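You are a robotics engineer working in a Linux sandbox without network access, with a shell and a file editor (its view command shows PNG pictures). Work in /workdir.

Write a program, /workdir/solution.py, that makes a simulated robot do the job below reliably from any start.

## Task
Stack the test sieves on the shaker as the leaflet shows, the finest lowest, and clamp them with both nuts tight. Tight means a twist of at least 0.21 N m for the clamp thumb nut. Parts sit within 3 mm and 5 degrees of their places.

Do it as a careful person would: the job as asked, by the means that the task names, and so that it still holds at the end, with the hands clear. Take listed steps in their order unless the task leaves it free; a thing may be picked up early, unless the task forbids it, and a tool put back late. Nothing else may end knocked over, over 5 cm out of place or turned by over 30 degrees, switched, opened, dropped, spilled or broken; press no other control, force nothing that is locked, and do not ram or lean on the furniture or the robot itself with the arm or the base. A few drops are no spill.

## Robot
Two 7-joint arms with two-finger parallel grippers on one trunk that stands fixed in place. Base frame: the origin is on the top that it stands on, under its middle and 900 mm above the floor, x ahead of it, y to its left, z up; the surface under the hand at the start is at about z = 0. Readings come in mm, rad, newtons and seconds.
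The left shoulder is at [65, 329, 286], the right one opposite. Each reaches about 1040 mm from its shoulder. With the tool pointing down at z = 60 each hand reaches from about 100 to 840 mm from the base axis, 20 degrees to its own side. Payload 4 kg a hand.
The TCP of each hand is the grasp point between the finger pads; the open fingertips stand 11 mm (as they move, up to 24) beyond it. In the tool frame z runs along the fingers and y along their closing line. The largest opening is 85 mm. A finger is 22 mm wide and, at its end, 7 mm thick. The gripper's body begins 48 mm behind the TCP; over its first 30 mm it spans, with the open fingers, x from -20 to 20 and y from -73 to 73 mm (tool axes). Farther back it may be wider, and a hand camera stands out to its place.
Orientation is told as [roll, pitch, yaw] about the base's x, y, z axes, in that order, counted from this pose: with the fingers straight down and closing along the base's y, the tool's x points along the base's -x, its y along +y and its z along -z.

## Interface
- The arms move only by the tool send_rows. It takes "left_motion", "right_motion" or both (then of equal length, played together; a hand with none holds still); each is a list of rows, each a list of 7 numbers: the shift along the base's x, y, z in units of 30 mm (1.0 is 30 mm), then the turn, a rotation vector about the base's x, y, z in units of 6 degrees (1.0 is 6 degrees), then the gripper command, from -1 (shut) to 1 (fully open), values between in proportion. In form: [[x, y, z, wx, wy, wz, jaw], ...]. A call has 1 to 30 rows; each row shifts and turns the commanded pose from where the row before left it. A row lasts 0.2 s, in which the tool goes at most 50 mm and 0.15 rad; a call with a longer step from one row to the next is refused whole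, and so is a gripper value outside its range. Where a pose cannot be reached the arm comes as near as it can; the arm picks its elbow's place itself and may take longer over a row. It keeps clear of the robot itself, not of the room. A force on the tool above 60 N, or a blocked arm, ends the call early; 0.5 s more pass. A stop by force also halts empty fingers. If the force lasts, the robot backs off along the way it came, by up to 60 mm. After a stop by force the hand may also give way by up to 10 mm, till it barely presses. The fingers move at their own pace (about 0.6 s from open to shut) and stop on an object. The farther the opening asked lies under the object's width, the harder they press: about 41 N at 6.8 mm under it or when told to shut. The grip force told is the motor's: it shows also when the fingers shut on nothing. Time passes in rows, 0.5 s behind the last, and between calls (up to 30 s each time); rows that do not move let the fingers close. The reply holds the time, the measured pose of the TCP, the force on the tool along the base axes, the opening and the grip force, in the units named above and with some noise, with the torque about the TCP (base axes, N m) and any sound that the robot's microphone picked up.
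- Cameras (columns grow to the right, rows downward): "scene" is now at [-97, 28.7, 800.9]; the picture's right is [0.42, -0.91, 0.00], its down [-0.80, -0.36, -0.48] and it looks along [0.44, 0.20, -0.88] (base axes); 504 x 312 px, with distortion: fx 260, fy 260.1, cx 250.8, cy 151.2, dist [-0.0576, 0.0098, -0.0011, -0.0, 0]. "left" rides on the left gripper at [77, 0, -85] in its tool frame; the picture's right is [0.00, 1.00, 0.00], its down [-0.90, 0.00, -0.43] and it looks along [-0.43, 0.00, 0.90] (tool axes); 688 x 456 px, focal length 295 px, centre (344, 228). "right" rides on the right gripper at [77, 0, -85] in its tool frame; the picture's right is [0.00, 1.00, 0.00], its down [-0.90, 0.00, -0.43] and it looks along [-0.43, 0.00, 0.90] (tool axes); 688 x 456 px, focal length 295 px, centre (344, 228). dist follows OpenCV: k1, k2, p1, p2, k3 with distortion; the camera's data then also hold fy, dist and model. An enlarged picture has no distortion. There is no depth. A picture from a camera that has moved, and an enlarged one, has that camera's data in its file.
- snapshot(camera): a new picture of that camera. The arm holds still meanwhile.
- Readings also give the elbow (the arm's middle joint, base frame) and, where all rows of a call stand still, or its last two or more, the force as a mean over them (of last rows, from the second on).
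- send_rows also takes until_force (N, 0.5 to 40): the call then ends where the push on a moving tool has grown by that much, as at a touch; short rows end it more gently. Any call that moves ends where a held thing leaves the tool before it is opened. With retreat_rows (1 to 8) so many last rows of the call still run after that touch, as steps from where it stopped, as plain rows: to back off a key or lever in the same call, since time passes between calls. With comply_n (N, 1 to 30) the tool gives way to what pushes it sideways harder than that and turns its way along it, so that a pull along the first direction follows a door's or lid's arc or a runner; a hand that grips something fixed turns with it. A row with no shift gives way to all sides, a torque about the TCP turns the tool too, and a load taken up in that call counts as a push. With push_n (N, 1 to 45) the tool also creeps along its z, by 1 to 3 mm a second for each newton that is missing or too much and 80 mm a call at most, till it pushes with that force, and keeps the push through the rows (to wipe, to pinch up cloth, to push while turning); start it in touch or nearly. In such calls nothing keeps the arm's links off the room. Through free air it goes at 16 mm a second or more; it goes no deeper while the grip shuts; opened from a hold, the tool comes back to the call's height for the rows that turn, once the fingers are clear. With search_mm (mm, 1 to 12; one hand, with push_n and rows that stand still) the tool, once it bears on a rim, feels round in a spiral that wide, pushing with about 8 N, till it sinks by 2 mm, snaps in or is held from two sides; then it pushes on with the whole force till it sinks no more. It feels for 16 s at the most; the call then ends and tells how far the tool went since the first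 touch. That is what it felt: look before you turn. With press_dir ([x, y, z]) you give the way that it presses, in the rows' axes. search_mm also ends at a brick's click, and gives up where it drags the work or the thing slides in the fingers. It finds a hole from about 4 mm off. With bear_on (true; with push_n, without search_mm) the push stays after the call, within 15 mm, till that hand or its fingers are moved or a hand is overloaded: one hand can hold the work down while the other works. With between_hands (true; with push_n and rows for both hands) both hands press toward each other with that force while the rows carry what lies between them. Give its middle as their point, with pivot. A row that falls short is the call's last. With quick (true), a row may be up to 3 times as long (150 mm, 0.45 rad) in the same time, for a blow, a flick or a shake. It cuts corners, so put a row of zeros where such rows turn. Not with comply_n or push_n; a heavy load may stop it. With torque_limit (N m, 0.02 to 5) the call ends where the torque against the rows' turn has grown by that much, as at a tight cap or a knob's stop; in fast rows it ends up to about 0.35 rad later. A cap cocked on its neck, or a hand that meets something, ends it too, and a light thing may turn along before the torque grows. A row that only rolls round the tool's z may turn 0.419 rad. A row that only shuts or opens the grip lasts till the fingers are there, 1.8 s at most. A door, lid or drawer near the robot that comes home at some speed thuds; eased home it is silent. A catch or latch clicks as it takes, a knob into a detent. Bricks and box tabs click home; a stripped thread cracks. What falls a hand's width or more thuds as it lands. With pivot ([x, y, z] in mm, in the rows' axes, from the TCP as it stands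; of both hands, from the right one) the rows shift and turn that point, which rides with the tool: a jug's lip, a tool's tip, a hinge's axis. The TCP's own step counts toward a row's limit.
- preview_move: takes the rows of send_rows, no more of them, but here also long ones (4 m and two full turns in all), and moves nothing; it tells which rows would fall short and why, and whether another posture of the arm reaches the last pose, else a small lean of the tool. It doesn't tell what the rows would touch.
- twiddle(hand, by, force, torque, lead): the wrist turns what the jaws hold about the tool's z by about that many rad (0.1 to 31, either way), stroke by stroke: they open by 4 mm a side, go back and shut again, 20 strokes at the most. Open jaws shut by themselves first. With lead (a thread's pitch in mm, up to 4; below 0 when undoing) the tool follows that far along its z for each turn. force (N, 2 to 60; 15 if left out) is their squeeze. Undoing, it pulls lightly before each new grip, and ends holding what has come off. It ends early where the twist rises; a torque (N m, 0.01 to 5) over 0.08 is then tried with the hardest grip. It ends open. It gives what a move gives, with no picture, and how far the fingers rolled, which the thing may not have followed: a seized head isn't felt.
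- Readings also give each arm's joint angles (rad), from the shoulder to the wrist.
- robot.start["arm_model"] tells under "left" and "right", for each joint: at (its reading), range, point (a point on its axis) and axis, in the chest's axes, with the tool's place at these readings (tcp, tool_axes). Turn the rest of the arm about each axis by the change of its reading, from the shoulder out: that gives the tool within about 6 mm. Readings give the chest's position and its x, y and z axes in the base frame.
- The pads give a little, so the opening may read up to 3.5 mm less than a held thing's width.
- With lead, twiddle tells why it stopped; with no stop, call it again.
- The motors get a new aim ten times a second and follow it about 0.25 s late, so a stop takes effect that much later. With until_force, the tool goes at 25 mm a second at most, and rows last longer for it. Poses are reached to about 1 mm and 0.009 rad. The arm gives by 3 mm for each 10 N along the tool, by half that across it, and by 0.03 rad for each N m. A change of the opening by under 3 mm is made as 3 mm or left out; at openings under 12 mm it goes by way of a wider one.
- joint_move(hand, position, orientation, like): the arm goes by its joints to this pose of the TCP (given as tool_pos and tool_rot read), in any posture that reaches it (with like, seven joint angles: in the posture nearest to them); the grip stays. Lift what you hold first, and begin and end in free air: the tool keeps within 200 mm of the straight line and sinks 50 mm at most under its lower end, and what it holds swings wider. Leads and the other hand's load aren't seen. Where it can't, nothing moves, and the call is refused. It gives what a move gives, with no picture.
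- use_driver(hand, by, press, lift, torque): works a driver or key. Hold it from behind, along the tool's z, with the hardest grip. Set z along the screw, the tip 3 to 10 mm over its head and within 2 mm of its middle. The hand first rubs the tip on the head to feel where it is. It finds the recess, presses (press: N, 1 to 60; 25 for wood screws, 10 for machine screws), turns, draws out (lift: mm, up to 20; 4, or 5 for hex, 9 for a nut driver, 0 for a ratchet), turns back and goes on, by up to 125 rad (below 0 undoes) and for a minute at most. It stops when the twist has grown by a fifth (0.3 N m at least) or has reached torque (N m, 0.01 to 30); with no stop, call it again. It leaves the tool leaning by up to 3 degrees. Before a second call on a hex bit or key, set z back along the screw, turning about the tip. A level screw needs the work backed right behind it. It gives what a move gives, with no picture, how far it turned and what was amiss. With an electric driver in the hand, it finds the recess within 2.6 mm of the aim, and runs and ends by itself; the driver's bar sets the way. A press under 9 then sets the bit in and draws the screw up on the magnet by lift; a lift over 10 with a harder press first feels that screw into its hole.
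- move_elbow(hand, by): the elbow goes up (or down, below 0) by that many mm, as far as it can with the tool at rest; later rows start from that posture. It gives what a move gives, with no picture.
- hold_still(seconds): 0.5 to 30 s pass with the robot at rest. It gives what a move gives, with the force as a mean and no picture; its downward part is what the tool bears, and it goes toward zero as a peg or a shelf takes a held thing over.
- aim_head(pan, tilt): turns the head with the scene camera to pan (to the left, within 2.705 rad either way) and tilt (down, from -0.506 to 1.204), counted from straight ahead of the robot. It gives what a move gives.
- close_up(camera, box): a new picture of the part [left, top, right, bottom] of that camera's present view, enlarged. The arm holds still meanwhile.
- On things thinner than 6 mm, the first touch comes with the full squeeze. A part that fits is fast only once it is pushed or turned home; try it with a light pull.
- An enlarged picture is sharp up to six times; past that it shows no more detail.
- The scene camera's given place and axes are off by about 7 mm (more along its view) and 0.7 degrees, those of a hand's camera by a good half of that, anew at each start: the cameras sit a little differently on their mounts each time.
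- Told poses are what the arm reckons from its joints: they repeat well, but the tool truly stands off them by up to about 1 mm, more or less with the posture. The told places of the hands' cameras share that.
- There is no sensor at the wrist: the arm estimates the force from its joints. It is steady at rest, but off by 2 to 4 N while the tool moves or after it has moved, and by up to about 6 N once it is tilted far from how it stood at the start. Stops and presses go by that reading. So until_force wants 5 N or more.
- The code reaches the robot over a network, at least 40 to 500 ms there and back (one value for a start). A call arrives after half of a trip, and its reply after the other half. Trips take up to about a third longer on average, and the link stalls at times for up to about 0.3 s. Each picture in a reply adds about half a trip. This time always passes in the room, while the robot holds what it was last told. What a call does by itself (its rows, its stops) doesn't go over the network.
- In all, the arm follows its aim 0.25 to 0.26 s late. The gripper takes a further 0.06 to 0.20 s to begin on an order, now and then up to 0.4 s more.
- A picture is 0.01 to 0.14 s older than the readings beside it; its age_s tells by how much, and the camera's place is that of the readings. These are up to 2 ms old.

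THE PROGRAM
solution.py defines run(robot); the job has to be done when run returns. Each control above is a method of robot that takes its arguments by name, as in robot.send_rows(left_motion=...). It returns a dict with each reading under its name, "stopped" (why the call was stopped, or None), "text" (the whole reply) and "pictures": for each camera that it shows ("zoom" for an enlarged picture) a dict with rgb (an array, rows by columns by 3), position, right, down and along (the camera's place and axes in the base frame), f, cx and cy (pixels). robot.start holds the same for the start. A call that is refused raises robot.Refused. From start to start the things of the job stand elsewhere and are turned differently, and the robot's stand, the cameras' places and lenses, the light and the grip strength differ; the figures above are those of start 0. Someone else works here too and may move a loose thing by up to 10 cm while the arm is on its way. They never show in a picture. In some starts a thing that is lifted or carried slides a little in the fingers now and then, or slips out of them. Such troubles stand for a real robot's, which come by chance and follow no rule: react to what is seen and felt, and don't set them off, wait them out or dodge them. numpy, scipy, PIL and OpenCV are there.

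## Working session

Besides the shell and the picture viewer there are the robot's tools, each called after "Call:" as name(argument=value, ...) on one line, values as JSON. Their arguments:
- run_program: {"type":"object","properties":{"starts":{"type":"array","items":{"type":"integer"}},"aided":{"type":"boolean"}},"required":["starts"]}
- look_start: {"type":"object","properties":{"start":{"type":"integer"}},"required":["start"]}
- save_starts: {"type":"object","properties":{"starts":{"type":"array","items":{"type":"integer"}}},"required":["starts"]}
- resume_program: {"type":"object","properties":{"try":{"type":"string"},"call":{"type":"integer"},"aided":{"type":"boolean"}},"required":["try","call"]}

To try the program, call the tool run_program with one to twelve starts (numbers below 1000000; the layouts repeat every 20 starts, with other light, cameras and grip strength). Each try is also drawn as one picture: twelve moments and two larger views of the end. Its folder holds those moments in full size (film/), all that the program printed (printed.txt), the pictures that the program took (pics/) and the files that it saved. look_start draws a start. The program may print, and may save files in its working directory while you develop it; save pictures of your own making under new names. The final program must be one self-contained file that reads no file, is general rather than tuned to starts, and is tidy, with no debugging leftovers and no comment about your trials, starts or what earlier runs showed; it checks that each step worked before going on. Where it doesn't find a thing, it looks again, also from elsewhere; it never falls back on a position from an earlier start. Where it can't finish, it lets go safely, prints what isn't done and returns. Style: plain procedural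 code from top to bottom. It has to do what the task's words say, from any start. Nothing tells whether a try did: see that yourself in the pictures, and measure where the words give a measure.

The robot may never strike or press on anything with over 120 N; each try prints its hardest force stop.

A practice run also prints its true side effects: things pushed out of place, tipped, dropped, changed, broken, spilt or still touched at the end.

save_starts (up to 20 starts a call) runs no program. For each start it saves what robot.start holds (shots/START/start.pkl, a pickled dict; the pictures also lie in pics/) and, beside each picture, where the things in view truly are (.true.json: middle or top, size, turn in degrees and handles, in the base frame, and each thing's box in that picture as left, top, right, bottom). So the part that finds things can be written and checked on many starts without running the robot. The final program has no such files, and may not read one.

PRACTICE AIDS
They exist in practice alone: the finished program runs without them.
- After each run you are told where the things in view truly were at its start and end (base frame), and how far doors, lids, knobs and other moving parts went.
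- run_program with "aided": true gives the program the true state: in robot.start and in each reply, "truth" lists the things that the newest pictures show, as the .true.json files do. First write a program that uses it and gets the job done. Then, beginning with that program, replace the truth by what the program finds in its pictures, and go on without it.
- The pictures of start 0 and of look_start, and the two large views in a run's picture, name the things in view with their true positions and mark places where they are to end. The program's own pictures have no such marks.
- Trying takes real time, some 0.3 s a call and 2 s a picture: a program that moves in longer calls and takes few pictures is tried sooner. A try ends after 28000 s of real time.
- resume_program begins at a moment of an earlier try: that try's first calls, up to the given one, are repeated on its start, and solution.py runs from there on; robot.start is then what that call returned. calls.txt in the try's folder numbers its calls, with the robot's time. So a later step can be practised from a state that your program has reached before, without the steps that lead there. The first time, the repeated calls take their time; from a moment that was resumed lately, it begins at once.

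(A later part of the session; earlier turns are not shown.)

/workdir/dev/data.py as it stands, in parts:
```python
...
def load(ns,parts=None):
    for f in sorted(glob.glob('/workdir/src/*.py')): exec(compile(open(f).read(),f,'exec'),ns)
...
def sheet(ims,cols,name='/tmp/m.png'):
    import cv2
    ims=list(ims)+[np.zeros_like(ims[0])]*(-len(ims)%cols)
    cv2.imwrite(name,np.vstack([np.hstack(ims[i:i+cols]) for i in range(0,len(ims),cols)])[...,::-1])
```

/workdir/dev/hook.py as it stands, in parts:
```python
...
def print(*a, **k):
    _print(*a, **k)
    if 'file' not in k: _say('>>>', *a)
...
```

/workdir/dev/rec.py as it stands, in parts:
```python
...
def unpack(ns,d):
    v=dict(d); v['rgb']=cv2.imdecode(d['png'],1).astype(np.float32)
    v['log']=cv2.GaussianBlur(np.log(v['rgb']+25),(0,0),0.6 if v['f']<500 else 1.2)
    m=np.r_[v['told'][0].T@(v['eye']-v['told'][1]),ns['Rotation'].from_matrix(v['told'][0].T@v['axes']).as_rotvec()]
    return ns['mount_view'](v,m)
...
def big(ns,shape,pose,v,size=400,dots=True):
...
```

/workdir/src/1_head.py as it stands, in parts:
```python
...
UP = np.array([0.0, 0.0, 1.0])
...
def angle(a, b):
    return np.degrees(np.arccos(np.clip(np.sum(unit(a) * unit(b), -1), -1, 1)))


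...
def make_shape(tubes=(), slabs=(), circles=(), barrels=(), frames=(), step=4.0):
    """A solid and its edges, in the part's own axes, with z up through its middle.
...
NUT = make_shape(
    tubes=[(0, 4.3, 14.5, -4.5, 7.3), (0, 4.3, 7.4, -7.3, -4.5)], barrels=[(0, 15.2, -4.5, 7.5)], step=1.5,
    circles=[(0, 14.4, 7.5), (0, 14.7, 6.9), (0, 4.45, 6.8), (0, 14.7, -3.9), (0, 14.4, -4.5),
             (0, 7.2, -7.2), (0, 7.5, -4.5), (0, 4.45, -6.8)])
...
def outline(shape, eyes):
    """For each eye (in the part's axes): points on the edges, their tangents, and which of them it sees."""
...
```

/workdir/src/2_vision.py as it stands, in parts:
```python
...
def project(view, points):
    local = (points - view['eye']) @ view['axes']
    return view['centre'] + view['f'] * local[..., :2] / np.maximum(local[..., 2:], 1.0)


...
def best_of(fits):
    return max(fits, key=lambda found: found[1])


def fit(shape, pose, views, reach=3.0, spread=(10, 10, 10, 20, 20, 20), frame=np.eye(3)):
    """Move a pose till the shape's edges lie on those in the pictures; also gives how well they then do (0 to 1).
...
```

```bash
cd /workdir; sed -n 105,240p runs/024_start78/log.txt | cut -c1-200; cat dev/hook.py dev/rec.py dev/mk.sh dev/data.py
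```

```text
   706 c398 plan_grasp bar right slant 1 lean 0
   733 c413 inspect bar #63 q 0.66 at [200.   30.8  23.2] tilt 0.0 err [-0.   0.8 -1.8] true tilt 0
   733 c413 plan_grasp bar right slant 0 lean 0
   746 c421 pick bar #64 q 0.57 at [200.1  30.9  26.1] tilt 1.5 err [   0.1    0.9 -284.9] true tilt 0 held [ 0.4 -0.  17.5] lean 1.6 open 26.0
   746 c422 measure_held bar #65 q 0.70 at [199.8  30.7 310.1] tilt 0.7 err [-0.2  0.7 -0.9] true tilt 0 held [-0.   0.2 20. ] lean 0.8 open 26.0
   746 c422 plan_placing bar ok
   752 c427 measure_seat bar #66 q 0.71 at [354.4  33.8 234.5] tilt 0.0 err [0.4 0.8]
   752 c428 measure_held bar #67 q 0.70 at [285.1  32.  276.1] tilt 0.6 err [ 0.1  0.  -0.9] true tilt 1 held [-0.   0.  19.5] lean 0.6 open 26.0
   755 c431 measure_held bar #68 q 0.70 at [354.3  33.9 257.7] tilt 0.4 err [ 0.3  0.9 -0.3] true tilt 1 held [-0.4 -0.3 19.4] lean 0.5 open 26.0
   766 c434 lower_into bar True above [ 0.3 -0.2 -0.6] F [ 2.8 -0.1  2. ]
   768 c437 check_seated bar #69 q 0.71 at [355.   33.5 215.1] tilt 0.3 err [ 0.   0.5 -0.9] true tilt 0
   772 c440 plan_grasp first nut right slant 14 lean 10
   785 c447 inspect first nut #70 q 0.47 at [158.3 311.4  19.2] tilt 0.0 err [ 0.3  0.4 -0.8] true tilt 0
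   785 c447 plan_grasp first nut right slant 20 lean 20
   798 c455 pick first nut #71 q 0.56 at [157.8 311.3  19. ] tilt 0.4 err [ -28.2   45.3 -291. ] true tilt 0 held [ 0.5 -0.  21. ] lean 20.4 open 30.1
   798 c456 measure_held first nut #72 q 0.61 at [185.  266.1 309.2] tilt 0.4 err [-0.   0.1 -0.8] true tilt 0 held [-0.3 -0.  22.6] lean 20.2 open 30.1
   798 c456 plan_placing first nut none
   819 c466 set_down first nut 
   819 c466 plan_grasp first nut right slant 0 lean 0
   838 c475 inspect first nut #73 q 0.42 at [ 246.2 -109.6   19.2] tilt 0.0 err [ 0.2 -0.6 -0.8] true tilt 0
   838 c475 plan_grasp first nut right slant 0 lean 0
   850    stopped stopped in row 4 (right hand): the held thing left the tool; the commanded pose is now the measured one
   852 c483 pick first nut #74 q 0.65 at [ 246.2 -109.7   20. ] tilt 0.9 err [-65.8  10.3   0. ] true tilt 180
   852 >>> Trouble: the first nut slipped out of the fingers
   986 bias {'right': array([ 0. ,  0.1, -0.8]), 'left': array([-0. ,  0.6,  0.4])} mount [array([-5. ,  0.7, -8.6]), array([-0.9,  0. ,  7.5])]
   986 c549 survey  firs [ 313. -120.   15.] 3 | seco [ 138. -276.   14.] 87
   986 c549 plan_grasp first nut left slant 3 lean 0
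  1026 c557 inspect first nut #75 q 0.49 at [ 312.1 -121.1   19.2] tilt 0.0 err [ 0.1 -1.1 -0.8] true tilt 180
  1026 c557 plan_grasp first nut left slant 0 lean 0
  1037    stopped stopped in row 3 (left hand): the held thing left the tool; the commanded pose is now the measured one
  1039 c564 pick first nut #76 q 0.63 at [ 312.1 -120.6   16.1] tilt 1.0 err [ 3.1  0.4 -3.9] true tilt 180
  1039 >>> Trouble: the first nut slipped out of the fingers
  1154 bias {'right': array([ 0. ,  0.1, -0.8]), 'left': array([-0. ,  0.6,  0.4])} mount [array([-5. ,  0.7, -8.6]), array([-0.9,  0. ,  7.5])]
  1154 c623 survey  firs [ 309. -121.   14.] 4 | seco [ 138. -276.   14.] 88
  1154 c623 plan_grasp first nut right slant 4 lean 0
  1198 c632 inspect first nut #77 q 0.47 at [ 307.3 -120.7   19.2] tilt 0.0 err [-1.7  0.3 -0.8] true tilt 180
  1198 c632 plan_grasp first nut right slant 0 lean 0
  1212 c640 pick first nut #78 q 0.65 at [ 308.6 -120.3   16. ] tilt 0.8 err [170.6 154.7   1. ] true tilt 90 held [-0.7  0.  23.7] lean 0.8 open 30.1
  1212 c641 measure_held first nut #79 q 0.61 at [ 308.  -121.2  305.6] tilt 1.0 err [ 0.  -0.2 -4.4] true tilt 180 held [-1.1  0.3 24.8] lean 1.0 open 30.1
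  1212 c641 plan_placing first nut ok
  1227 c647 measure_seat first nut #80 q 0.91 at [320.1 -12.9 235. ] tilt 0.0 err [1.  0.4]
  1227 c648 measure_held first nut #81 q 0.64 at [241.8  -4.8 269.1] tilt 0.4 err [ 0.8  0.2 -3.9] true tilt 179 held [-1.   0.2 24.5] lean 1.3 open 30.1
  1230 c651 measure_held first nut #82 q 0.62 at [319.9 -13.  260.2] tilt 0.1 err [ 0.9 -0.  -3.8] true tilt 179 held [-1.   0.  24.6] lean 1.3 open 30.1
  1236 c653 lower_into first nut True above [ 0.1  0.2 -4.2] F [0.5 0.1 1.9]
  1248 c660 centre right [320.1 -12.9 235. ] -> [320.  -12.6 233.3] moved [-0.1  0.3 -1.7] [-0.3  0.1 -0.3] q0.29 t4 [0.  0.1 0.3] q0.26 t2 err [0.9 0.7]
  1248    stack p59:0,1 s79:0,1 s99:0,1 s119:1,1 s139:1,0 s159:0,0 s179:0,1 l198:0,1 b216:1,1
  1248    twiddle  [319.4, -13.4, 255.8] [1.8, 1.5, 1.9] [-0.31, 0.04, -0.1] {'fingers rolled': 16.93, 'strokes': 6}
  1311 c661 turn_nut  
  1311 >>> Trouble: there is no nut between the fingers
  1441 bias {'right': array([ 0. ,  0.1, -0.8]), 'left': array([-0. ,  0.6,  0.4])} mount [array([-5. ,  0.7, -8.6]), array([-0.9,  0. ,  7.5])]
  1441 c725 survey  firs [ 135. -276.   14.] 92
  1441 c725 plan_grasp first nut right slant 43 lean 50
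  1496 c738 inspect first nut #83 q 0.45 at [ 137.6 -274.9   14.9] tilt 92.2 err [-0.4  0.1 -0.1] true tilt 90
  1496 c738 plan_grasp first nut left slant 52 lean 40
  1535 c757 pick first nut #84 q 0.40 at [ 135.6 -274.8   14.5] tilt 84.8 err [ -64.4  -86.8 -302.5] true tilt 90 held [ 1.2  0.  22.2] lean 32.7 open 29.1
  1535 c758 measure_held first nut #85 q 0.51 at [ 194.8 -188.4  312.9] tilt 87.9 err [-5.2 -0.4 -4.1] true tilt 90 held [-0.3 -0.1 27.4] lean 35.8 open 29.1
  1535 c758 plan_placing first nut none
  1562 c769 set_down first nut 
  1562 c769 plan_grasp first nut left slant 0 lean 0
  1581 c778 inspect first nut #86 q 0.39 at [ 248.7 -110.4   19.2] tilt 0.0 err [-1.3 -0.4 -0.8] true tilt 180
  1581 c778 plan_grasp first nut left slant 0 lean 0
  1596 c786 pick first nut #87 q 0.66 at [ 249.8 -110.2   15.6] tilt 0.2 err [ -69.2  -96.2 -212.4] true tilt 180 held [-0.8  0.  24. ] lean 0.2 open 29.4
  1596 c787 measure_held first nut #88 q 0.66 at [ 249.2 -109.4  305.7] tilt 0.3 err [ 0.2  0.6 -4.3] true tilt 180 held [-1.2 -0.1 24.2] lean 0.3 open 29.4
  1596 c787 plan_placing first nut ok
  1609 c792 measure_seat first nut #89 q 0.94 at [388.7  80.6 235. ] tilt 0.0 err [-0.2  1.3]
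  1609 c793 measure_held first nut #90 q 0.65 at [313.2  56.3 270.6] tilt 2.0 err [-0.8  0.3 -4.4] true tilt 180 held [-1.3 -1.4 25. ] lean 1.9 open 29.4
  1614 c796 measure_held first nut #91 q 0.63 at [388.6  79.9 260.6] tilt 0.5 err [ 0.6  0.9 -4.4] true tilt 178 held [-0.9  0.1 24.8] lean 1.4 open 29.4
  1620 c798 lower_into first nut True above [ 0.3  0.  -4.5] F [ 2.9 -1.1 -0.4]
  1632 c805 centre left [388.7  80.6 235. ] -> [387.9  79.8 235. ] moved [-0.8 -0.9  0. ] [1.5 2.5 3. ] q0.30 t3 [ 1.   1.2 -3. ] q0.28 t2 err [-1.   0.5]
  1632    stack p59:0,1 s79:0,1 s99:0,1 s119:1,1 s139:1,0 s159:1,0 s179:0,1 l198:0,1 b216:0,1
  1632    twiddle  [388.7, 79.3, 256.0] [1.0, -0.2, 0.4] [0.13, 0.18, 0.11] {'fingers rolled': 14.835, 'strokes': 6}
  1694 c806 turn_nut  
  1694 >>> Trouble: there is no nut between the fingers
  1832 bias {'right': array([ 0. ,  0.1, -0.8]), 'left': array([-0. ,  0.6,  0.4])} mount [array([-5. ,  0.7, -8.6]), array([-0.9,  0. ,  7.5])]
  1832 c869 survey  firs [389.  80. 224.] 2
  1832 c869 plan_grasp first nut left slant 2 lean 0
  1894 c884 inspect first nut #92 q 0.51 at [388.8  79.6 224.3] tilt 0.0 err [-0.2  0.6 -3.7] true tilt 180
  1894 c884 plan_grasp first nut left slant 0 lean 0
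  1909 c892 pick first nut #93 q 0.59 at [389.2  78.9 224.9] tilt 0.6 err [   1.2   -0.1 -112.1] true tilt 180 held [ 0.8 -0.  20.1] lean 0.3 open 28.8
  1909 c893 measure_held first nut #94 q 0.61 at [388.4  79.8 332.7] tilt 1.1 err [ 0.4  0.8 -4.3] true tilt 180 held [-0.1 -0.3 21.4] lean 1.2 open 28.8
  1909 c893 plan_placing first nut ok
  1915 c897 measure_seat first nut #95 q 0.95 at [389.   79.9 235. ] tilt 0.0 err [0.1 0.6]
  1915 c898 measure_held first nut #96 q 0.60 at [397.3 157.7 272. ] tilt 0.4 err [ 0.3  0.7 -5. ] true tilt 179 held [-0.2  0.  21.6] lean 1.4 open 28.8
  1920 c901 measure_held first nut #97 q 0.56 at [389.6  81.3 260. ] tilt 0.5 err [-0.4  0.3 -5. ] true tilt 178 held [-0.9 -0.2 21.8] lean 1.9 open 28.8
  1926 c903 lower_into first nut True above [ 0.2  0.1 -3.8] F [2.6 0.6 1.2]
  1939 c910 centre left [389.   79.9 235. ] -> [388.3  79.3 235.3] moved [-0.7 -0.6  0.3] [ 0.8  0.9 -2.6] q0.28 t3 [1.5 2.1 2.6] q0.33 t3 err [-0.6 -0. ]
  1939    stack p59:0,1 s79:0,1 s99:0,1 s119:1,1 s139:1,0 s159:0,0 s179:0,0 l198:-1,1 b216:1,1
  1939    twiddle  [389.5, 78.9, 255.6] [-0.7, -1.4, 0.2] [0.2, 0.04, 0.25] {'fingers rolled': 17.977, 'strokes': 6}
  2004 c911 turn_nut  
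  2004 >>> Trouble: there is no nut between the fingers
  2138 bias {'right': array([ 0. ,  0.1, -0.8]), 'left': array([-0. ,  0.6,  0.4])} mount [array([-5. ,  0.7, -8.6]), array([-0.9,  0. ,  7.5])]
  2138 c972 survey  firs [320. -13. 224.] 3
  2138 c972 plan_grasp first nut right slant 3 lean 0
  2191 c982 inspect first nut #98 q 0.45 at [319.3 -12.6 223.1] tilt 0.0 err [-0.7  0.4 -4.9] true tilt 180
  2191 c982 plan_grasp first nut right slant 0 lean 0
  2207 c990 pick first nut #99 q 0.64 at [318.9 -12.8 224.5] tilt 0.5 err [  -0.1    0.2 -113.5] true tilt 180 held [ 1.   0.  18.4] lean 0.3 open 30.1
  2207 c991 measure_held first nut #100 q 0.63 at [318.  -12.8 334.9] tilt 0.2 err [-1.   0.2 -3.1] true tilt 180 held [ 0.9  0.3 18.7] lean 0.2 open 30.1
  2207 c991 plan_placing first nut ok
  2222 c997 measure_seat first nut #101 q 0.87 at [319.9 -12.9 235. ] tilt 0.0 err [0.8 0.5]
  2222 c998 measure_held first nut #102 q 0.62 at [242.9 -13.  275. ] tilt 2.2 err [-0.1 -0.  -4. ] true tilt 179 held [ 0.9 -0.4 19.6] lean 1.6 open 30.1
  2226 c1001 measure_held first nut #103 q 0.62 at [320.  -13.1 260. ] tilt 0.6 err [ 1.  -0.1 -4. ] true tilt 178 held [ 1.2  0.2 20. ] lean 1.3 open 30.1
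  2232 c1003 lower_into first nut True above [ 0.1 -0.1 -3.6] F [1.1 0.9 0.8]
  2246 c1010 centre right [319.9 -12.9 235. ] -> [319.3 -13.2 233.1] moved [-0.7 -0.3 -1.9] [ 0.4 -0.5  1.2] q0.28 t4 [ 0.8 -0.5 -1.2] q0.28 t1 err [0.2 0.2]
  2246    stack p59:0,1 s79:0,1 s99:0,1 s119:1,1 s139:0,0 s159:0,0 s179:0,0 l198:-1,0 b216:1,1
  2246    twiddle  [318.9, -14.5, 256.0] [1.8, 0.1, 0.9] [-0.25, 0.13, 0.03] {'fingers rolled': 16.93, 'strokes': 6}
  2309 c1011 turn_nut  
  2309 >>> Trouble: there is no nut between the fingers
  2443 bias {'right': array([ 0. ,  0.1, -0.8]), 'left': array([-0. ,  0.6,  0.4])} mount [array([-5. ,  0.7, -8.6]), array([-0.9,  0. ,  7.5])]
  2443 c1076 survey  firs [389.  80. 224.] 2 | seco [495.  38.   6.] 7
  2443 c1076 plan_grasp first nut left slant 2 lean 0
  2483 c1084 inspect first nut #104 q 0.43 at [389.7  80.8 227.1] tilt 178.1 err [ 0.7  0.8 -0.9] true tilt 180
  2483 c1084 pick first nut 
  2483 >>> Trouble: the first nut is not where it was seen
  2606 bias {'right': array([ 0. ,  0.1, -0.8]), 'left': array([-0. ,  0.6,  0.4])} mount [array([-5. ,  0.7, -8.6]), array([-0.9,  0. ,  7.5])]
  2606 c1145 survey  firs [319. -13. 224.] 3
  2606 c1145 plan_grasp first nut right slant 3 lean 0
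  2647 c1152 inspect first nut #105 q 0.51 at [320.  -14.4 225.2] tilt 0.0 err [ 1.  -0.4 -2.8] true tilt 180
  2647 c1152 plan_grasp first nut right slant 0 lean 0
  2662 c1160 pick first nut #106 q 0.62 at [320.1 -13.8 223.8] tilt 1.5 err [   2.1    1.2 -113.2] true tilt 180 held [-0.4  0.  22.1] lean 1.1 open 28.8
  2662 c1161 measure_held first nut #107 q 0.63 at [318.8 -14.6 333. ] tilt 0.8 err [ 0.8  0.4 -4. ] true tilt 180 held [-0.6  0.1 22.5] lean 0.8 open 28.8
  2662 c1161 plan_placing first nut ok
  2668 c1165 measure_seat first nut #108 q 0.89 at [320.1 -13.  235. ] tilt 0.0 err [1.  0.3]
  2668 c1166 measure_held first nut #109 q 0.62 at [241.8  -4.8 271.7] tilt 0.3 err [ 0.8  0.2 -4.3] true tilt 179 held [-0.9 -0.2 22.4] lean 1.1 open 28.8
  2671 c1169 measure_held first nut #110 q 0.61 at [319.9 -12.9 260. ] tilt 0.4 err [ 0.9  0.1 -4. ] true tilt 179 held [-0.9 -0.  22.2] lean 0.9 open 28.8
  2677 c1171 lower_into first nut True above [-0.2 -0.1 -4.5] F [ 0.4  1.5 -0.3]
  2690 c1178 centre right [320.1 -13.  235. ] -> [320.4 -12.8 235.9] moved [0.4 0.2 0.9] [-0.8  0.4 -2.9] q0.28 t3 [-2.4  2.   2.9] q0.27 t5 err [1.3 0.5]
  2690    stack p59:0,1 s79:0,1 s99:0,1 s119:1,1 s139:1,0 s159:0,0 s179:0,0 l198:-1,0 b216:1,1
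  2690    twiddle the grip shut on nothing [319.7, -12.4, 259.6] [2.0, 0.0, 2.4] [-0.01, 0.12, -0.1] {'fingers rolled': 0.0, 'strokes': 0}
  2692 c1179 turn_nut  
  2692 >>> Trouble: there is no nut between the fingers
  2705 >>> Not done: the first nut is not in its place.
  2705 >>> Not done: the second nut is not in its place.
  2705 >>> Not done: the first nut is not known to be tight.
  2705 >>> Not done: the second nut is not known to be tight.


# ================= dev hook (practice only)
import pickle as _pk, time as _tm, traceback as _tb
np.set_printoptions(precision=1, suppress=True, linewidth=200)
_D = {'truth': None, 'fits': [], 'tiles': [], 'rec': [], 'views': []}
_log = open('log.txt', 'w'); _calls = open('moves.txt', 'w')
_KIND = {'pan': 'catch pan', 'lid': 'sieve lid', 'bar': 'clamp bar', 'first nut': 'clamp thumb nut', 'second nut': 'clamp thumb nut', 'shaker': 'sieve shaker'}
def _say(*a):
    print('%6.0f' % _D['w']['reply']['time'] if 'w' in _D else '', *a, file=_log, flush=True)
_print = print
def print(*a, **k):
    _print(*a, **k)
    if 'file' not in k: _say('>>>', *a)
class _Robot:
    def __init__(s, r): s.r = r; s.start = r.start; s.Refused = r.Refused
    def __getattr__(s, n):
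        def call(**k):
            if _D.get('calls', 0) >= STOP_AT: raise SystemExit
            try: out = getattr(s.r, n)(**k)
            except s.Refused as e:
                _print('refused', n, k, e, file=_calls, flush=True); raise
            _D['calls'] = _D.get('calls', 0) + 1
            if 'left_tool_pos' in out:
                h = k.get('hand') or ('left' if 'left_motion' in k else 'right' if 'right_motion' in k else _D.get('h', 'right')); _D['h'] = h
                m = np.array(k.get(h + '_motion', np.zeros((0, 7))))
                _print('c%d %.1f' % (_D['calls'], out['time']), n, h, '%dx' % len(m), m[:, :3].sum(0) * 30 if len(m) else np.array(k.get('position', [])), k.get('until_force', ''), '->', np.array(out[h + '_tool_pos']), np.degrees(out[h + '_tool_rot']), 'F', np.array(out[h + '_contact_force']), 'o', out[h + '_opening'], 'q', ' '.join('%.2f' % a for a in out[h + '_joint angles']), (out['stopped'] or '')[:90], file=_calls, flush=True)
            if n == 'twiddle' and _D['truth']:
                c = np.array(_D['shaker']['centre'][:2]); T = s.r.snapshot(camera='scene')['truth']
                _say('   stack', ' '.join('%s%d:%d,%d' % (x['name'].split()[-1][0], x['centre'][2], *(np.array(x['centre'][:2]) - c)) for x in sorted(T, key=lambda x: x['centre'][2]) if np.linalg.norm(np.array(x['centre'][:2]) - c) < 10 and x['name'] != 'sieve shaker'))
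            if out.get('truth'):
                _D['truth'] = out['truth']
                for x in out['truth']:
                    if x['name'] == 'sieve shaker': _D['shaker'] = x
            if n == 'twiddle' or 'search_mm' in k:
                h = k.get('hand') or ('left' if 'left_motion' in k else 'right')
                _say('   ' + n, (out.get('stopped') or '')[-75:][:60], out[h + '_tool_pos'], out[h + '_contact_force'], out[h + '_torque'], {a: b for a, b in out.items() if not a.startswith(('left', 'right', 'chest', 'head', 'text', 'pic', 'truth', 'time', 'stopped'))})
            elif out.get('stopped') and 'until_force' not in k: _say('   stopped', out['stopped'])
            if 'sound' in out and out['sound']: _say('   sound', out['sound'])
            return out
        return call
def _true(name, t):
    c = [x for x in _D['truth'] or [] if x['name'] == _KIND.get(name, 'test sieve')]
    if not c: return ''
    x = min(c, key=lambda x: np.linalg.norm(t - x['centre']))
    return 'err %s true tilt %s' % (t - x['centre'], x.get('tilt', 0))
def _seat(name, t):
    x = _D.get('shaker')
    if not x: return ''
    c = [np.array(x['centre'])[:2] + s * 58 * yawed(x['yaw'])[:2, 0] for s in ((-1, 1) if name in NUTS else (0,))]
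    return 'err %s' % min((t[:2] - p for p in c), key=np.linalg.norm)
def _tile(shape, pose, v, label, size=200):
    R, t = pose
    c = np.array(v['rgb'].shape[1::-1]) / 2; s = v['rgb'].shape[0] / 2 * 1.1; k = 2 * s / size
    im = cv2.warpAffine(cv2.GaussianBlur(v['rgb'], (0, 0), 0.9), np.array([[k, 0, c[0] - s], [0, k, c[1] - s]]), (size, size), flags=cv2.WARP_INVERSE_MAP | cv2.INTER_LINEAR).clip(0, 255).astype(np.uint8)
    P, _, seen = outline(shape, (v['eye'] - t)[None] @ R); W = (P[0] @ R.T + t)[seen[0]]
    for u, ok in zip((project(v, W) - c + s) / k, shows(v, W)):
        if ok and 0 <= u[0] < size - 1 and 0 <= u[1] < size - 1: im[int(round(u[1])), int(round(u[0]))] = (0, 255, 0); im[int(round(u[1])), int(round(u[0])) - 1] = (0, 255, 0)
    cv2.putText(im, label, (2, 12), 0, 0.4, (0, 0, 0), 3); cv2.putText(im, label, (2, 12), 0, 0.4, (255, 255, 0), 1)
    _D['tiles'].append(im)
def _pack(v):
    d = {k: x for k, x in v.items() if k not in ('rgb', 'log', 'free')}
    d['png'] = cv2.imencode('.webp', v['rgb'].astype(np.uint8), [cv2.IMWRITE_WEBP_QUALITY, 97])[1]; d['truth'] = _D['truth']
    return d
_fit, _look, _run = fit, look, run
def fit(shape, pose, views, *a):
    r = _fit(shape, pose, views, *a); _D['fits'].append((r[1], r[0], shape, views)); return r
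def look(w, *a):
    v = _look(w, *a); _D['views'].append(_pack(v)); return v
def _state(w):
    return _pk.loads(_pk.dumps({k: x for k, x in w.items() if k not in ('robot', 'reply', 'lens', 'clutter')}))
def _wrap(fn, named, draw=True):
    f = globals()[fn]
    def g(w, *a):
        _D['w'] = w; name = named(w, *a); before = _state(w); n0 = len(_D['views']); _D['fits'] = []; res = None; c0 = _D.get('calls', 0)
        try:
            res = f(w, *a); return res
        finally:
            msg = ''
            if draw and _D['fits']:
                q, pose, shape, views = max(_D['fits'], key=lambda x: x[0])
                if fn == 'inspect' and res: pose = res
                msg = 'q %.2f at %s tilt %.1f %s' % (q, pose[1], angle(pose[0][:, 2], UP), _true(name, pose[1]) if fn != 'measure_seat' else _seat(name, pose[1]))
                for v in views: _tile(shape, pose, v, '%d %s %s %.2f' % (len(_D['rec']), fn[-5:], name[:4], q))
                if w['held'] and fn in ('measure_held', 'pick'): msg += ' held %s lean %.1f open %.1f' % (w['held']['pose'][1], angle(w['held']['pose'][0][:, 2], -UP), opening_of(w, w['held']['hand']))
                _D['rec'].append({'fn': fn, 'name': name, 'args': a, 'w': before, 'views': _D['views'][n0:], 'pose': pose, 'q': q})
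                msg = '#%d ' % (len(_D['rec']) - 1) + msg
            if fn == 'survey':
                _D['surveys'] = _D.get('surveys', []) + [{'views': _D['views'][n0:], 'w': _state(w), 'clutter': w.get('clutter')}]
                _say('bias', w['bias'], 'mount', [m[:3] for m in w['mount'].values()])
                msg = ' | '.join('%s %s %.0f' % (n[:4], p[1].round(), angle(p[0][:, 2], UP)) for n, p in w['things'].items())
            if fn == 'plan_grasp' and res: msg = '%s slant %.0f lean %.0f' % (res['hand'], angle(res['grasp'][0][:, 2], -UP), angle(res['grasp'][0][:, 2], -a[1][0][:, 2]))
            if fn == 'lower_into': msg = '%s above %s F %s' % (res, w['held'] and (compose(tool_pose(w, w['held']['hand']), w['held']['pose'])[1] - a[0][1]), np.array(w['reply'][before['held']['hand'] + '_contact_force']))
            if fn == 'straighten': msg = 'left %s' % (w['held'] and compose(tool_pose(w, a[0]), w['held']['pose'])[1] - a[1][1])
            if fn == 'plan_placing': msg = 'ok' if res else 'none'
            _say('c%d' % _D.get('calls', 0), fn, name, msg); _D['fits'] = []
    globals()[fn] = g
_held = lambda w, *a: w['held']['name']
for _n, _m, _d in (('inspect', lambda w, n, *a: n, 1), ('pick', lambda w, n: n, 1), ('measure_held', _held, 1), ('measure_seat', lambda w, h, n, *a: n, 1),
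                   ('measure_stack', lambda *a: 'stack', 1), ('straighten', _held, 0), ('check_seated', lambda w, h, n, *a: n, 1), ('survey', lambda w, *a: '', 0), ('plan_grasp', lambda w, n, *a: n, 0), ('lower_into', _held, 0),
                   ('plan_placing', _held, 0), ('set_down', _held, 0), ('turn_nut', lambda w, *a: '', 0)):
    _wrap(_n, _m, _d)
if SKIP_NUTS:
    def retighten(w, name): w['tight'].append(name)
    def screw_on(w, hand, name, seat):
        w['way_back'][hand] = [np.r_[seat[1][:2], SAFE_HEIGHT]]; w['nuts'][name] = hand, centre_on_nut(w, hand, seat[1])
_con = centre_on_nut
def centre_on_nut(w, hand, place):
    _D['fits'] = []; n0 = len(_D['views']); p = _con(w, hand, place); F = _D['fits']
    B = [max(F[k:k + 3], key=lambda x: x[0]) for k in (0, 3)]
    for b in B: _tile(NUT, b[1], b[3][0], 'centre %.2f' % b[0])
    _say('c%d' % _D['calls'], 'centre', hand, place, '->', p, 'moved', p - place, ' '.join('%s q%.2f t%.0f' % (b[1][1] - p, b[0], angle(b[1][0][:, 2], UP)) for b in B), _seat('first nut', p)); _D['fits'] = []
    return p
_stl = steps_left
def steps_left(w):
    if RESUME and not _D.get('resumed'):
        _D['resumed'] = True; w.update(_pk.load(open(RESUME[0], 'rb'))['states'][RESUME[1]]); _D['calls'] = RESUME[1]
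    _D['w'] = w
    _D.setdefault('states', {})[_D.get('calls', 0)] = _pk.loads(_pk.dumps({**_state(w), 'clutter': w.get('clutter'), 'lens': {h: {**p, 'rgb': np.zeros((456, 688, 0))} for h, p in w['lens'].items()}}))
    return _stl(w)
_sl = sight_level
def sight_level(shape, *a):
    r = _sl(shape, *a)
    if shape is SIEVE: _D['fits'] = _D['fits'][-9:]
    return r
if OFFSET:
    _ms = measure_seat
    def measure_seat(w, hand, name, seat):
        R, t = _ms(w, hand, name, seat); _D['k'] = _D.get('k', 0) + 1
        return R, t + yawed(137 * _D['k']) @ [OFFSET, 0, 0]
def run(robot):
    try:
        _run(_Robot(robot))
    except SystemExit:
        pass
    except Exception:
        _say(_tb.format_exc()); raise
    finally:
        T = _D['tiles']
        for i in range(0, len(T), 40):
            t = T[i:i + 40]; t = t + [np.zeros_like(t[0])] * (-len(t) % 8)
            cv2.imwrite('sheet%d.jpg' % (i // 40), np.vstack([np.hstack(t[j:j + 8]) for j in range(0, len(t), 8)])[..., ::-1], [cv2.IMWRITE_JPEG_QUALITY, 93])
        _pk.dump({'rec': _D['rec'], 'surveys': _D.get('surveys'), 'states': _D.get('states')}, open('rec.pkl', 'wb'))
import sys; sys.path.insert(0,'/workdir/dev')
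from data import *
import cv2
KIND={'pan':'catch pan','lid':'sieve lid','bar':'clamp bar','first nut':'clamp thumb nut','second nut':'clamp thumb nut','shaker':'sieve shaker'}
def unpack(ns,d):
    v=dict(d); v['rgb']=cv2.imdecode(d['png'],1).astype(np.float32)
    v['log']=cv2.GaussianBlur(np.log(v['rgb']+25),(0,0),0.6 if v['f']<500 else 1.2)
    m=np.r_[v['told'][0].T@(v['eye']-v['told'][1]),ns['Rotation'].from_matrix(v['told'][0].T@v['axes']).as_rotvec()]
    return ns['mount_view'](v,m)
def true_of(name,t,truth):
    c=[x for x in truth or [] if x['name']==KIND.get(name,'test sieve')]
    return min(c,key=lambda x:np.linalg.norm(t-x['centre'])) if c else None
def big(ns,shape,pose,v,size=400,dots=True):
    R,t=pose; s=v['rgb'].shape[0]/2; c=np.array(v['rgb'].shape[1::-1])/2; k=2*s/size
    im=cv2.warpAffine(v['rgb'],np.array([[k,0,c[0]-s],[0,k,c[1]-s]]),(size,size),flags=cv2.WARP_INVERSE_MAP|cv2.INTER_CUBIC).clip(0,255).astype(np.uint8)
    P,_,seen=ns['outline'](shape,(v['eye']-t)[None]@R); W=(P[0]@R.T+t)[seen[0]]
    if dots:
        for u,ok in zip((ns['project'](v,W)-c+s)/k,ns['shows'](v,W)):
            if ok: cv2.circle(im,(int(round(u[0])),int(round(u[1]))),1,(0,255,0),-1)
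    return im
# usage: mk.sh final | full | skip
cd /workdir; cat src/*.py > solution.py
[ $1 = full ] && { echo "SKIP_NUTS, OFFSET, STOP_AT, RESUME = False, ${2:-0}, ${3:-99999}, ${4:-None}"; cat dev/hook.py; } >> solution.py
[ $1 = skip ] && { echo "SKIP_NUTS, OFFSET, STOP_AT, RESUME = True, ${2:-0}, ${3:-99999}, ${4:-None}"; cat dev/hook.py; } >> solution.py
python3 -c "import ast;ast.parse(open('solution.py').read())"; wc -l solution.py
import sys,glob,pickle,json,time,os
import numpy as np
np.set_printoptions(precision=2,suppress=True,linewidth=190)
def load(ns,parts=None):
    for f in sorted(glob.glob('/workdir/src/*.py')): exec(compile(open(f).read(),f,'exec'),ns)
NAMES=['shaker','pan','200 um sieve','400 um sieve','600 um sieve','800 um sieve','1000 um sieve','1200 um sieve','lid','bar','first nut','second nut']
def truth12(L):
    best=max([p['truth'] for p in L if p.get('truth')],key=lambda t:sum(x['name'] in('sieve shaker','catch pan','test sieve','sieve lid','clamp bar','clamp thumb nut') for x in t))
    return dict(zip(NAMES,best[:12]))
def survey_views(ns,run):
    L=pickle.load(open(run+'/out.pkl','rb'))
    V=[ns['make_view'](p,p['cam'],p['opening']) for p in L]
    f=run+'/mount.pkl'
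    if not os.path.exists(f): pickle.dump(ns['calibrate'](V),open(f,'wb'))
    m=pickle.load(open(f,'rb'))
    return [ns['mount_view'](v,m[v['hand']]) for v in V],truth12(L),L
def overlay(ns,shape,pose,v,size=240,pad=1.3):
    cv2=ns['cv2']; R,t=pose
    c=ns['project'](v,t); s=shape['size']*pad*v['f']/((t-v['eye'])@v['axes'][:,2]); k=2*s/size
    im=cv2.warpAffine(v['rgb'],np.array([[k,0,c[0]-s],[0,k,c[1]-s]]),(size,size),flags=cv2.WARP_INVERSE_MAP|cv2.INTER_CUBIC).clip(0,255).astype(np.uint8)
    P,_,seen=ns['outline'](shape,(v['eye']-t)[None]@R); W=P[0]@R.T+t
    for u,ok in zip((ns['project'](v,W[seen[0]])-c+s)/k,ns['shows'](v,W[seen[0]])): cv2.circle(im,(int(round(u[0])),int(round(u[1]))),1,(0,255,0) if ok else (255,0,0),-1)
    return im
def sheet(ims,cols,name='/tmp/m.png'):
    import cv2
    ims=list(ims)+[np.zeros_like(ims[0])]*(-len(ims)%cols)
    cv2.imwrite(name,np.vstack([np.hstack(ims[i:i+cols]) for i in range(0,len(ims),cols)])[...,::-1])
```

```bash
cd /workdir; cat > /tmp/a.py <<'E'
import sys; sys.path.insert(0,'/workdir/dev')
from rec import *
load(globals())
D=pickle.load(open('runs/024_start78/rec.pkl','rb')); R=D['rec']
print(sorted(D['states']))
ims=[]
for k in (73,74,72,75,76,77,78,79,83,84,85,86,87,88,92,93):
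    r=R[k]
    for d in r['views'][-2:] if r['fn']=='inspect' else r['views'][-1:]:
        v=unpack(globals(),d); im=big(globals(),NUT,r['pose'],v,300,False)
        cv2.putText(im,'%d %s'%(k,r['fn']),(2,14),0,0.5,(255,255,0),1); ims.append(im)
sheet(ims,6)
E
python3 /tmp/a.py
```

```text
[0, 103, 148, 195, 233, 273, 318, 359, 398, 440, 466, 484, 566, 662, 769, 807, 912, 1012, 1085, 1180, 1185]
```

View /tmp/m.png

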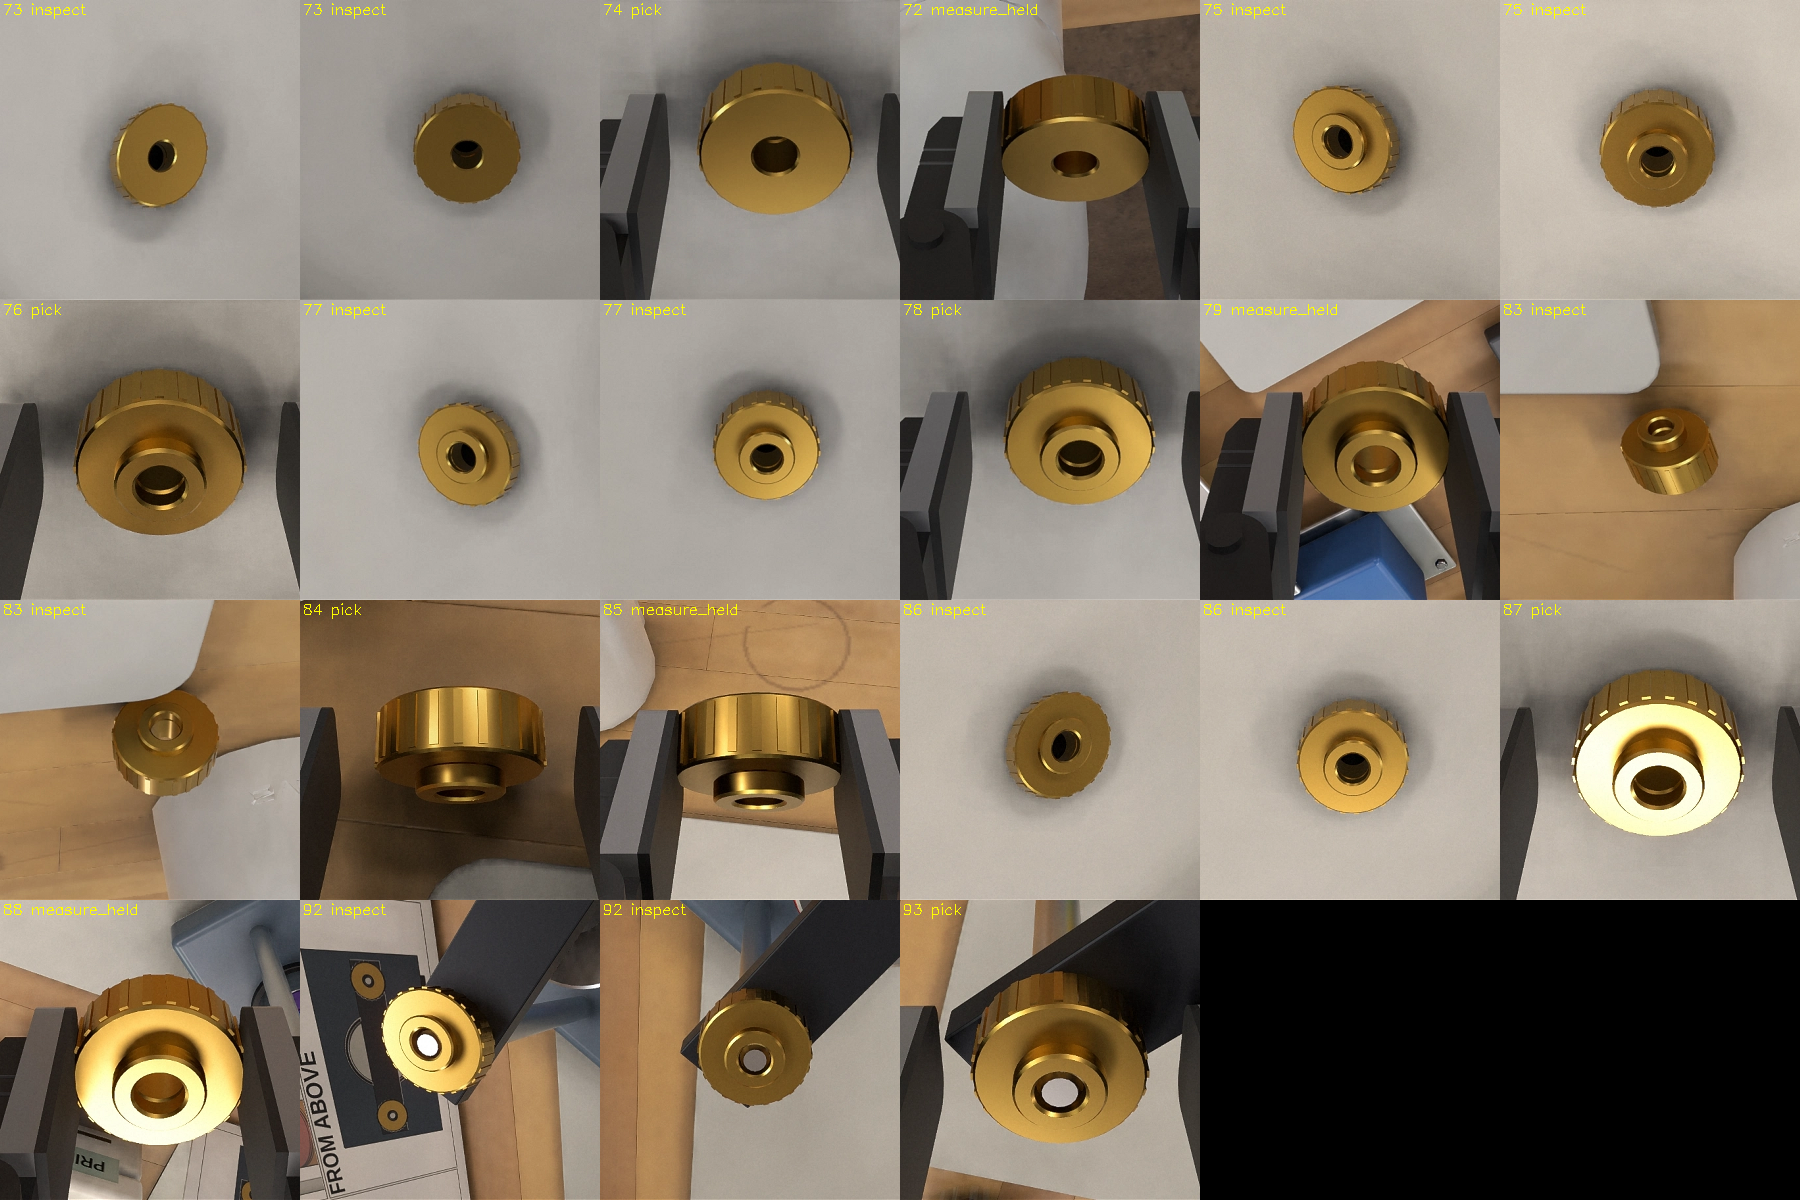

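```bash
cd /workdir; cat > /tmp/a.py <<'E'
import sys; sys.path.insert(0,'/workdir/dev')
from rec import *
load(globals())
D=pickle.load(open('runs/024_start78/rec.pkl','rb')); R=D['rec']
ims=[]
FL=np.diag([1.,-1,-1])
for k in (70,73,74,72,75,76,77,78,79,83,84,85,86,87,88,92,93):
    r=R[k]
    V=[unpack(globals(),d) for d in (r['views'][-2:] if r['fn']=='inspect' else r['views'][-1:])]
    if r['fn']=='measure_held': V[0]['free'][:]=1
    Rr,t=r['pose']
    a=best_of(fit(NUT,(Rr,t+u*Rr[:,2]),V,2.5) for u in (0,-3,3))
    b=best_of(fit(NUT,(Rr@FL,t+u*Rr[:,2]),V,2.5) for u in (0,-3,3))
    print(k,r['fn'],'as is %.2f'%a[1],a[0][1],'%.0f'%angle(a[0][0][:,2],UP),'flipped %.2f'%b[1],b[0][1],'%.0f'%angle(b[0][0][:,2],UP))
    if k in (76,78,79,84,85,87,88,93):
        im=big(globals(),NUT,b[0],V[-1],450)
        cv2.putText(im,'%d %s'%(k,r['fn']),(2,14),0,0.5,(255,255,0),1); ims.append(im)
sheet(ims,4)
E
python3 /tmp/a.py
```

```text
70 inspect as is 0.45 [158.32 311.38  19.13] 1 flipped 0.29 [158.49 311.47  22.45] 177
73 inspect as is 0.41 [ 245.88 -109.69   19.67] 4 flipped 0.39 [ 246.21 -109.69   23.94] 169
74 pick as is 0.64 [ 246.22 -109.59   19.91] 1 flipped 0.54 [ 246.19 -109.63   22.92] 179
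72 measure_held as is 0.61 [184.85 266.12 309.07] 0 flipped 0.50 [184.74 266.15 312.04] 180
75 inspect as is 0.45 [ 312.43 -120.23   16.84] 4 flipped 0.49 [ 312.42 -119.89   19.63] 177
76 pick as is 0.65 [ 312.42 -120.14   15.35] 1 flipped 0.65 [ 312.04 -120.79   19.5 ] 178
77 inspect as is 0.42 [ 308.51 -121.05   16.27] 5 flipped 0.49 [ 308.89 -120.91   19.12] 177
78 pick as is 0.65 [ 308.65 -120.39   15.86] 1 flipped 0.64 [ 308.85 -120.44   18.59] 179
79 measure_held as is 0.61 [ 307.83 -121.05  305.87] 1 flipped 0.64 [ 307.88 -121.09  308.71] 179
83 inspect as is 0.45 [ 134.95 -275.58   13.52] 92 flipped 0.49 [ 137.96 -275.25   13.34] 87
84 pick as is 0.43 [ 132.35 -274.92    7.52] 89 flipped 0.49 [ 137.76 -274.46   13.06] 94
85 measure_held as is 0.51 [ 194.46 -188.48  312.54] 89 flipped 0.53 [ 197.65 -188.1   313.17] 91
86 inspect as is 0.38 [ 249.71 -109.91   16.59] 6 flipped 0.47 [ 250.21 -109.97   18.52] 178
87 pick as is 0.65 [ 249.25 -110.45   16.38] 0 flipped 0.66 [ 249.31 -110.44   19.46] 178
88 measure_held as is 0.71 [ 249.11 -109.44  305.79] 1 flipped 0.67 [ 248.04 -109.9   310.38] 179
92 inspect as is 0.48 [388.74  79.6  224.36] 1 flipped 0.52 [388.81  79.63 227.41] 178
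93 pick as is 0.57 [389.18  79.02 224.77] 1 flipped 0.60 [389.14  79.22 227.47] 179
```

View /tmp/m.png

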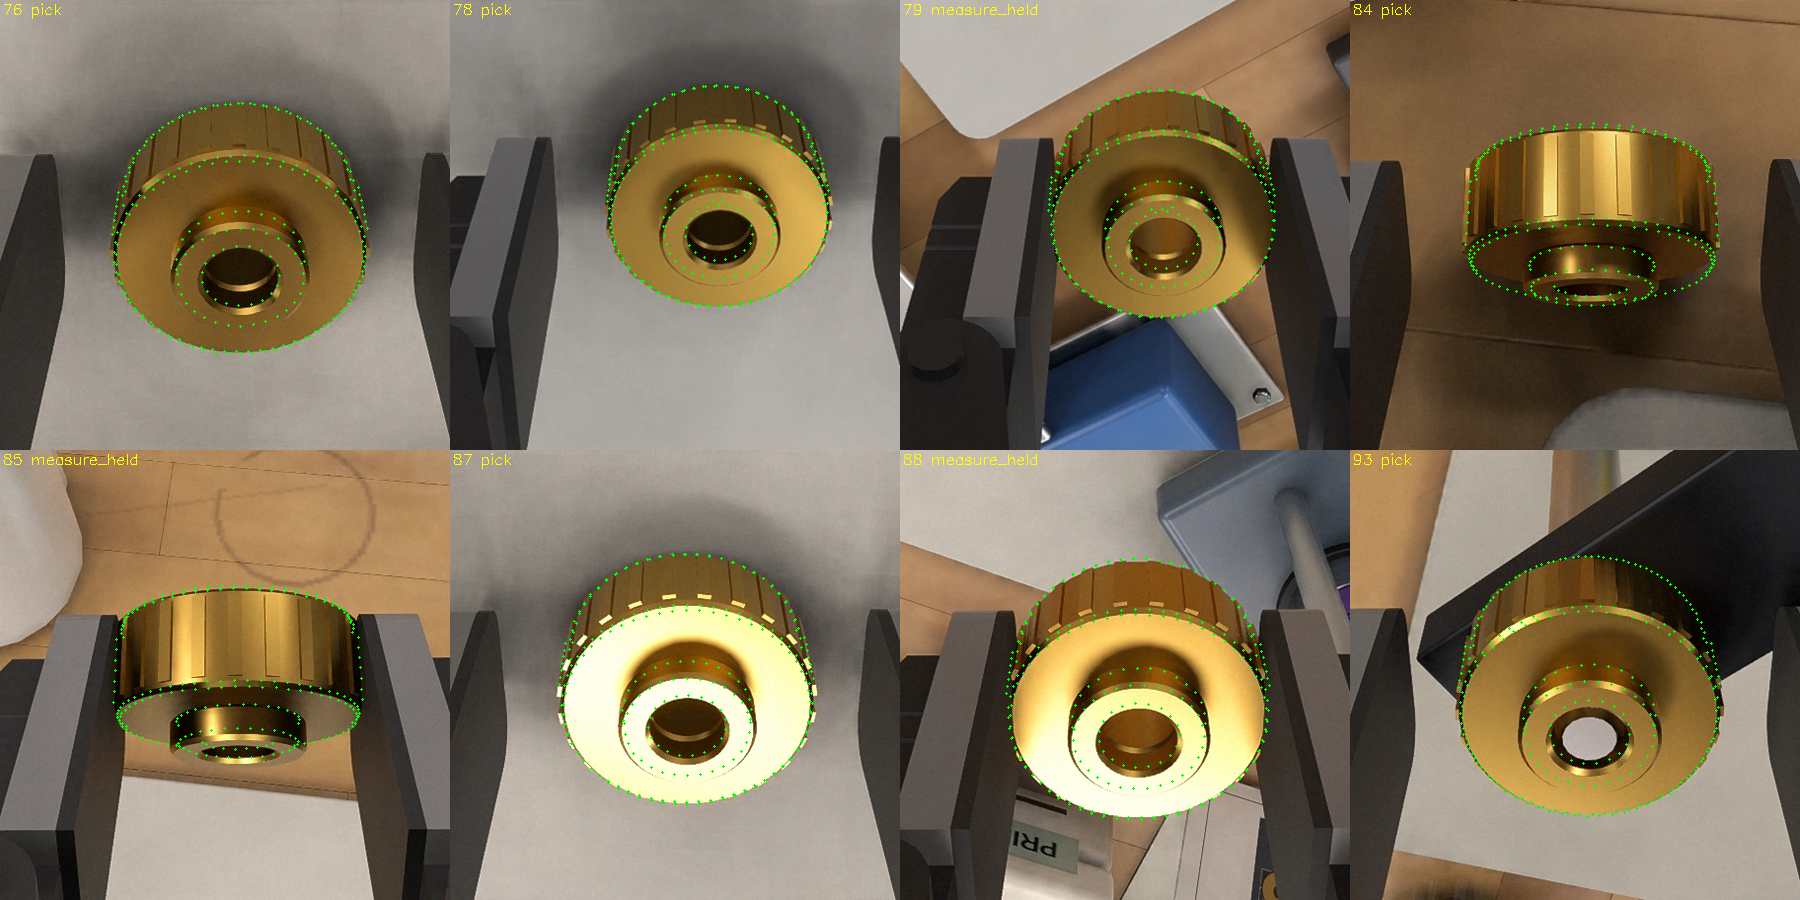

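```bash
cd /workdir; cat > /tmp/b.py <<'E'
import sys; sys.path.insert(0,'/workdir/dev')
from rec import *
load(globals())
D=pickle.load(open('runs/024_start78/rec.pkl','rb')); R=D['rec']
FL=np.diag([1.,-1,-1])
def mk(k=11.0,b=5.0,r=8.0,c=0.6,h=4.0,hc=4.6,rim=14.7):
    top=8; lo=top-k; bot=lo-b
    return make_shape(tubes=[(0,h,rim-0.2,lo,top-0.2),(0,h,r-0.1,bot+0.2,lo)],barrels=[(0,15.2,lo,top),(0,r,bot,lo)],step=1.5,
       circles=[(0,rim-c,top),(0,rim,top-c),(0,hc,top),(0,h,top-c),(0,rim,lo+c),(0,rim-c,lo),(0,r,lo),(0,r,bot+c),(0,r-c,bot),(0,hc,bot),(0,h,bot+c)])
S=mk()
ims=[]
for k,fl in ((74,0),(72,0),(76,1),(79,1),(84,1),(85,1),(87,1),(93,1)):
    r=R[k]; V=[unpack(globals(),d) for d in r['views'][-1:]]
    if r['fn']=='measure_held': V[0]['free'][:]=1
    Rr,t=r['pose']
    b=best_of(fit(S,(Rr@FL if fl else Rr,t+u*Rr[:,2]),V,2.5) for u in (0,-2,2,4,6))
    print(k,'%.2f'%b[1],b[0][1],angle(b[0][0][:,2],UP))
    v=V[0]; c=project(v,b[0][1]); s=19*v['f']/((b[0][1]-v['eye'])@v['axes'][:,2]); kk=2*s/480
    im=cv2.warpAffine(v['rgb'],np.array([[kk,0,c[0]-s],[0,kk,c[1]-s]]),(480,480),flags=cv2.WARP_INVERSE_MAP|cv2.INTER_CUBIC).clip(0,255).astype(np.uint8)
    P,_,seen=outline(S,(v['eye']-b[0][1])[None]@b[0][0]); W=(P[0]@b[0][0].T+b[0][1])[seen[0]]
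    for u in (project(v,W)-c+s)/kk: cv2.circle(im,(int(round(u[0])),int(round(u[1]))),1,(0,255,0),-1)
    ims.append(im)
sheet(ims,4)
E
python3 /tmp/b.py
```

```text
74 0.63 [ 246.2  -111.88   22.24] 0.42407528389281135
72 0.63 [187.99 265.75 310.34] 0.4760619357570151
76 0.57 [ 311.74 -121.63   21.3 ] 177.0290662050911
79 0.59 [ 305.8  -120.02  312.84] 176.07894469488596
84 0.54 [ 137.95 -274.49   14.74] 87.59376756479335
85 0.50 [ 198.23 -187.98  315.82] 85.01530424456
87 0.66 [ 248.41 -110.81   21.44] 177.23635022901442
93 0.55 [389.48  78.07 229.91] 177.07330331008905
```

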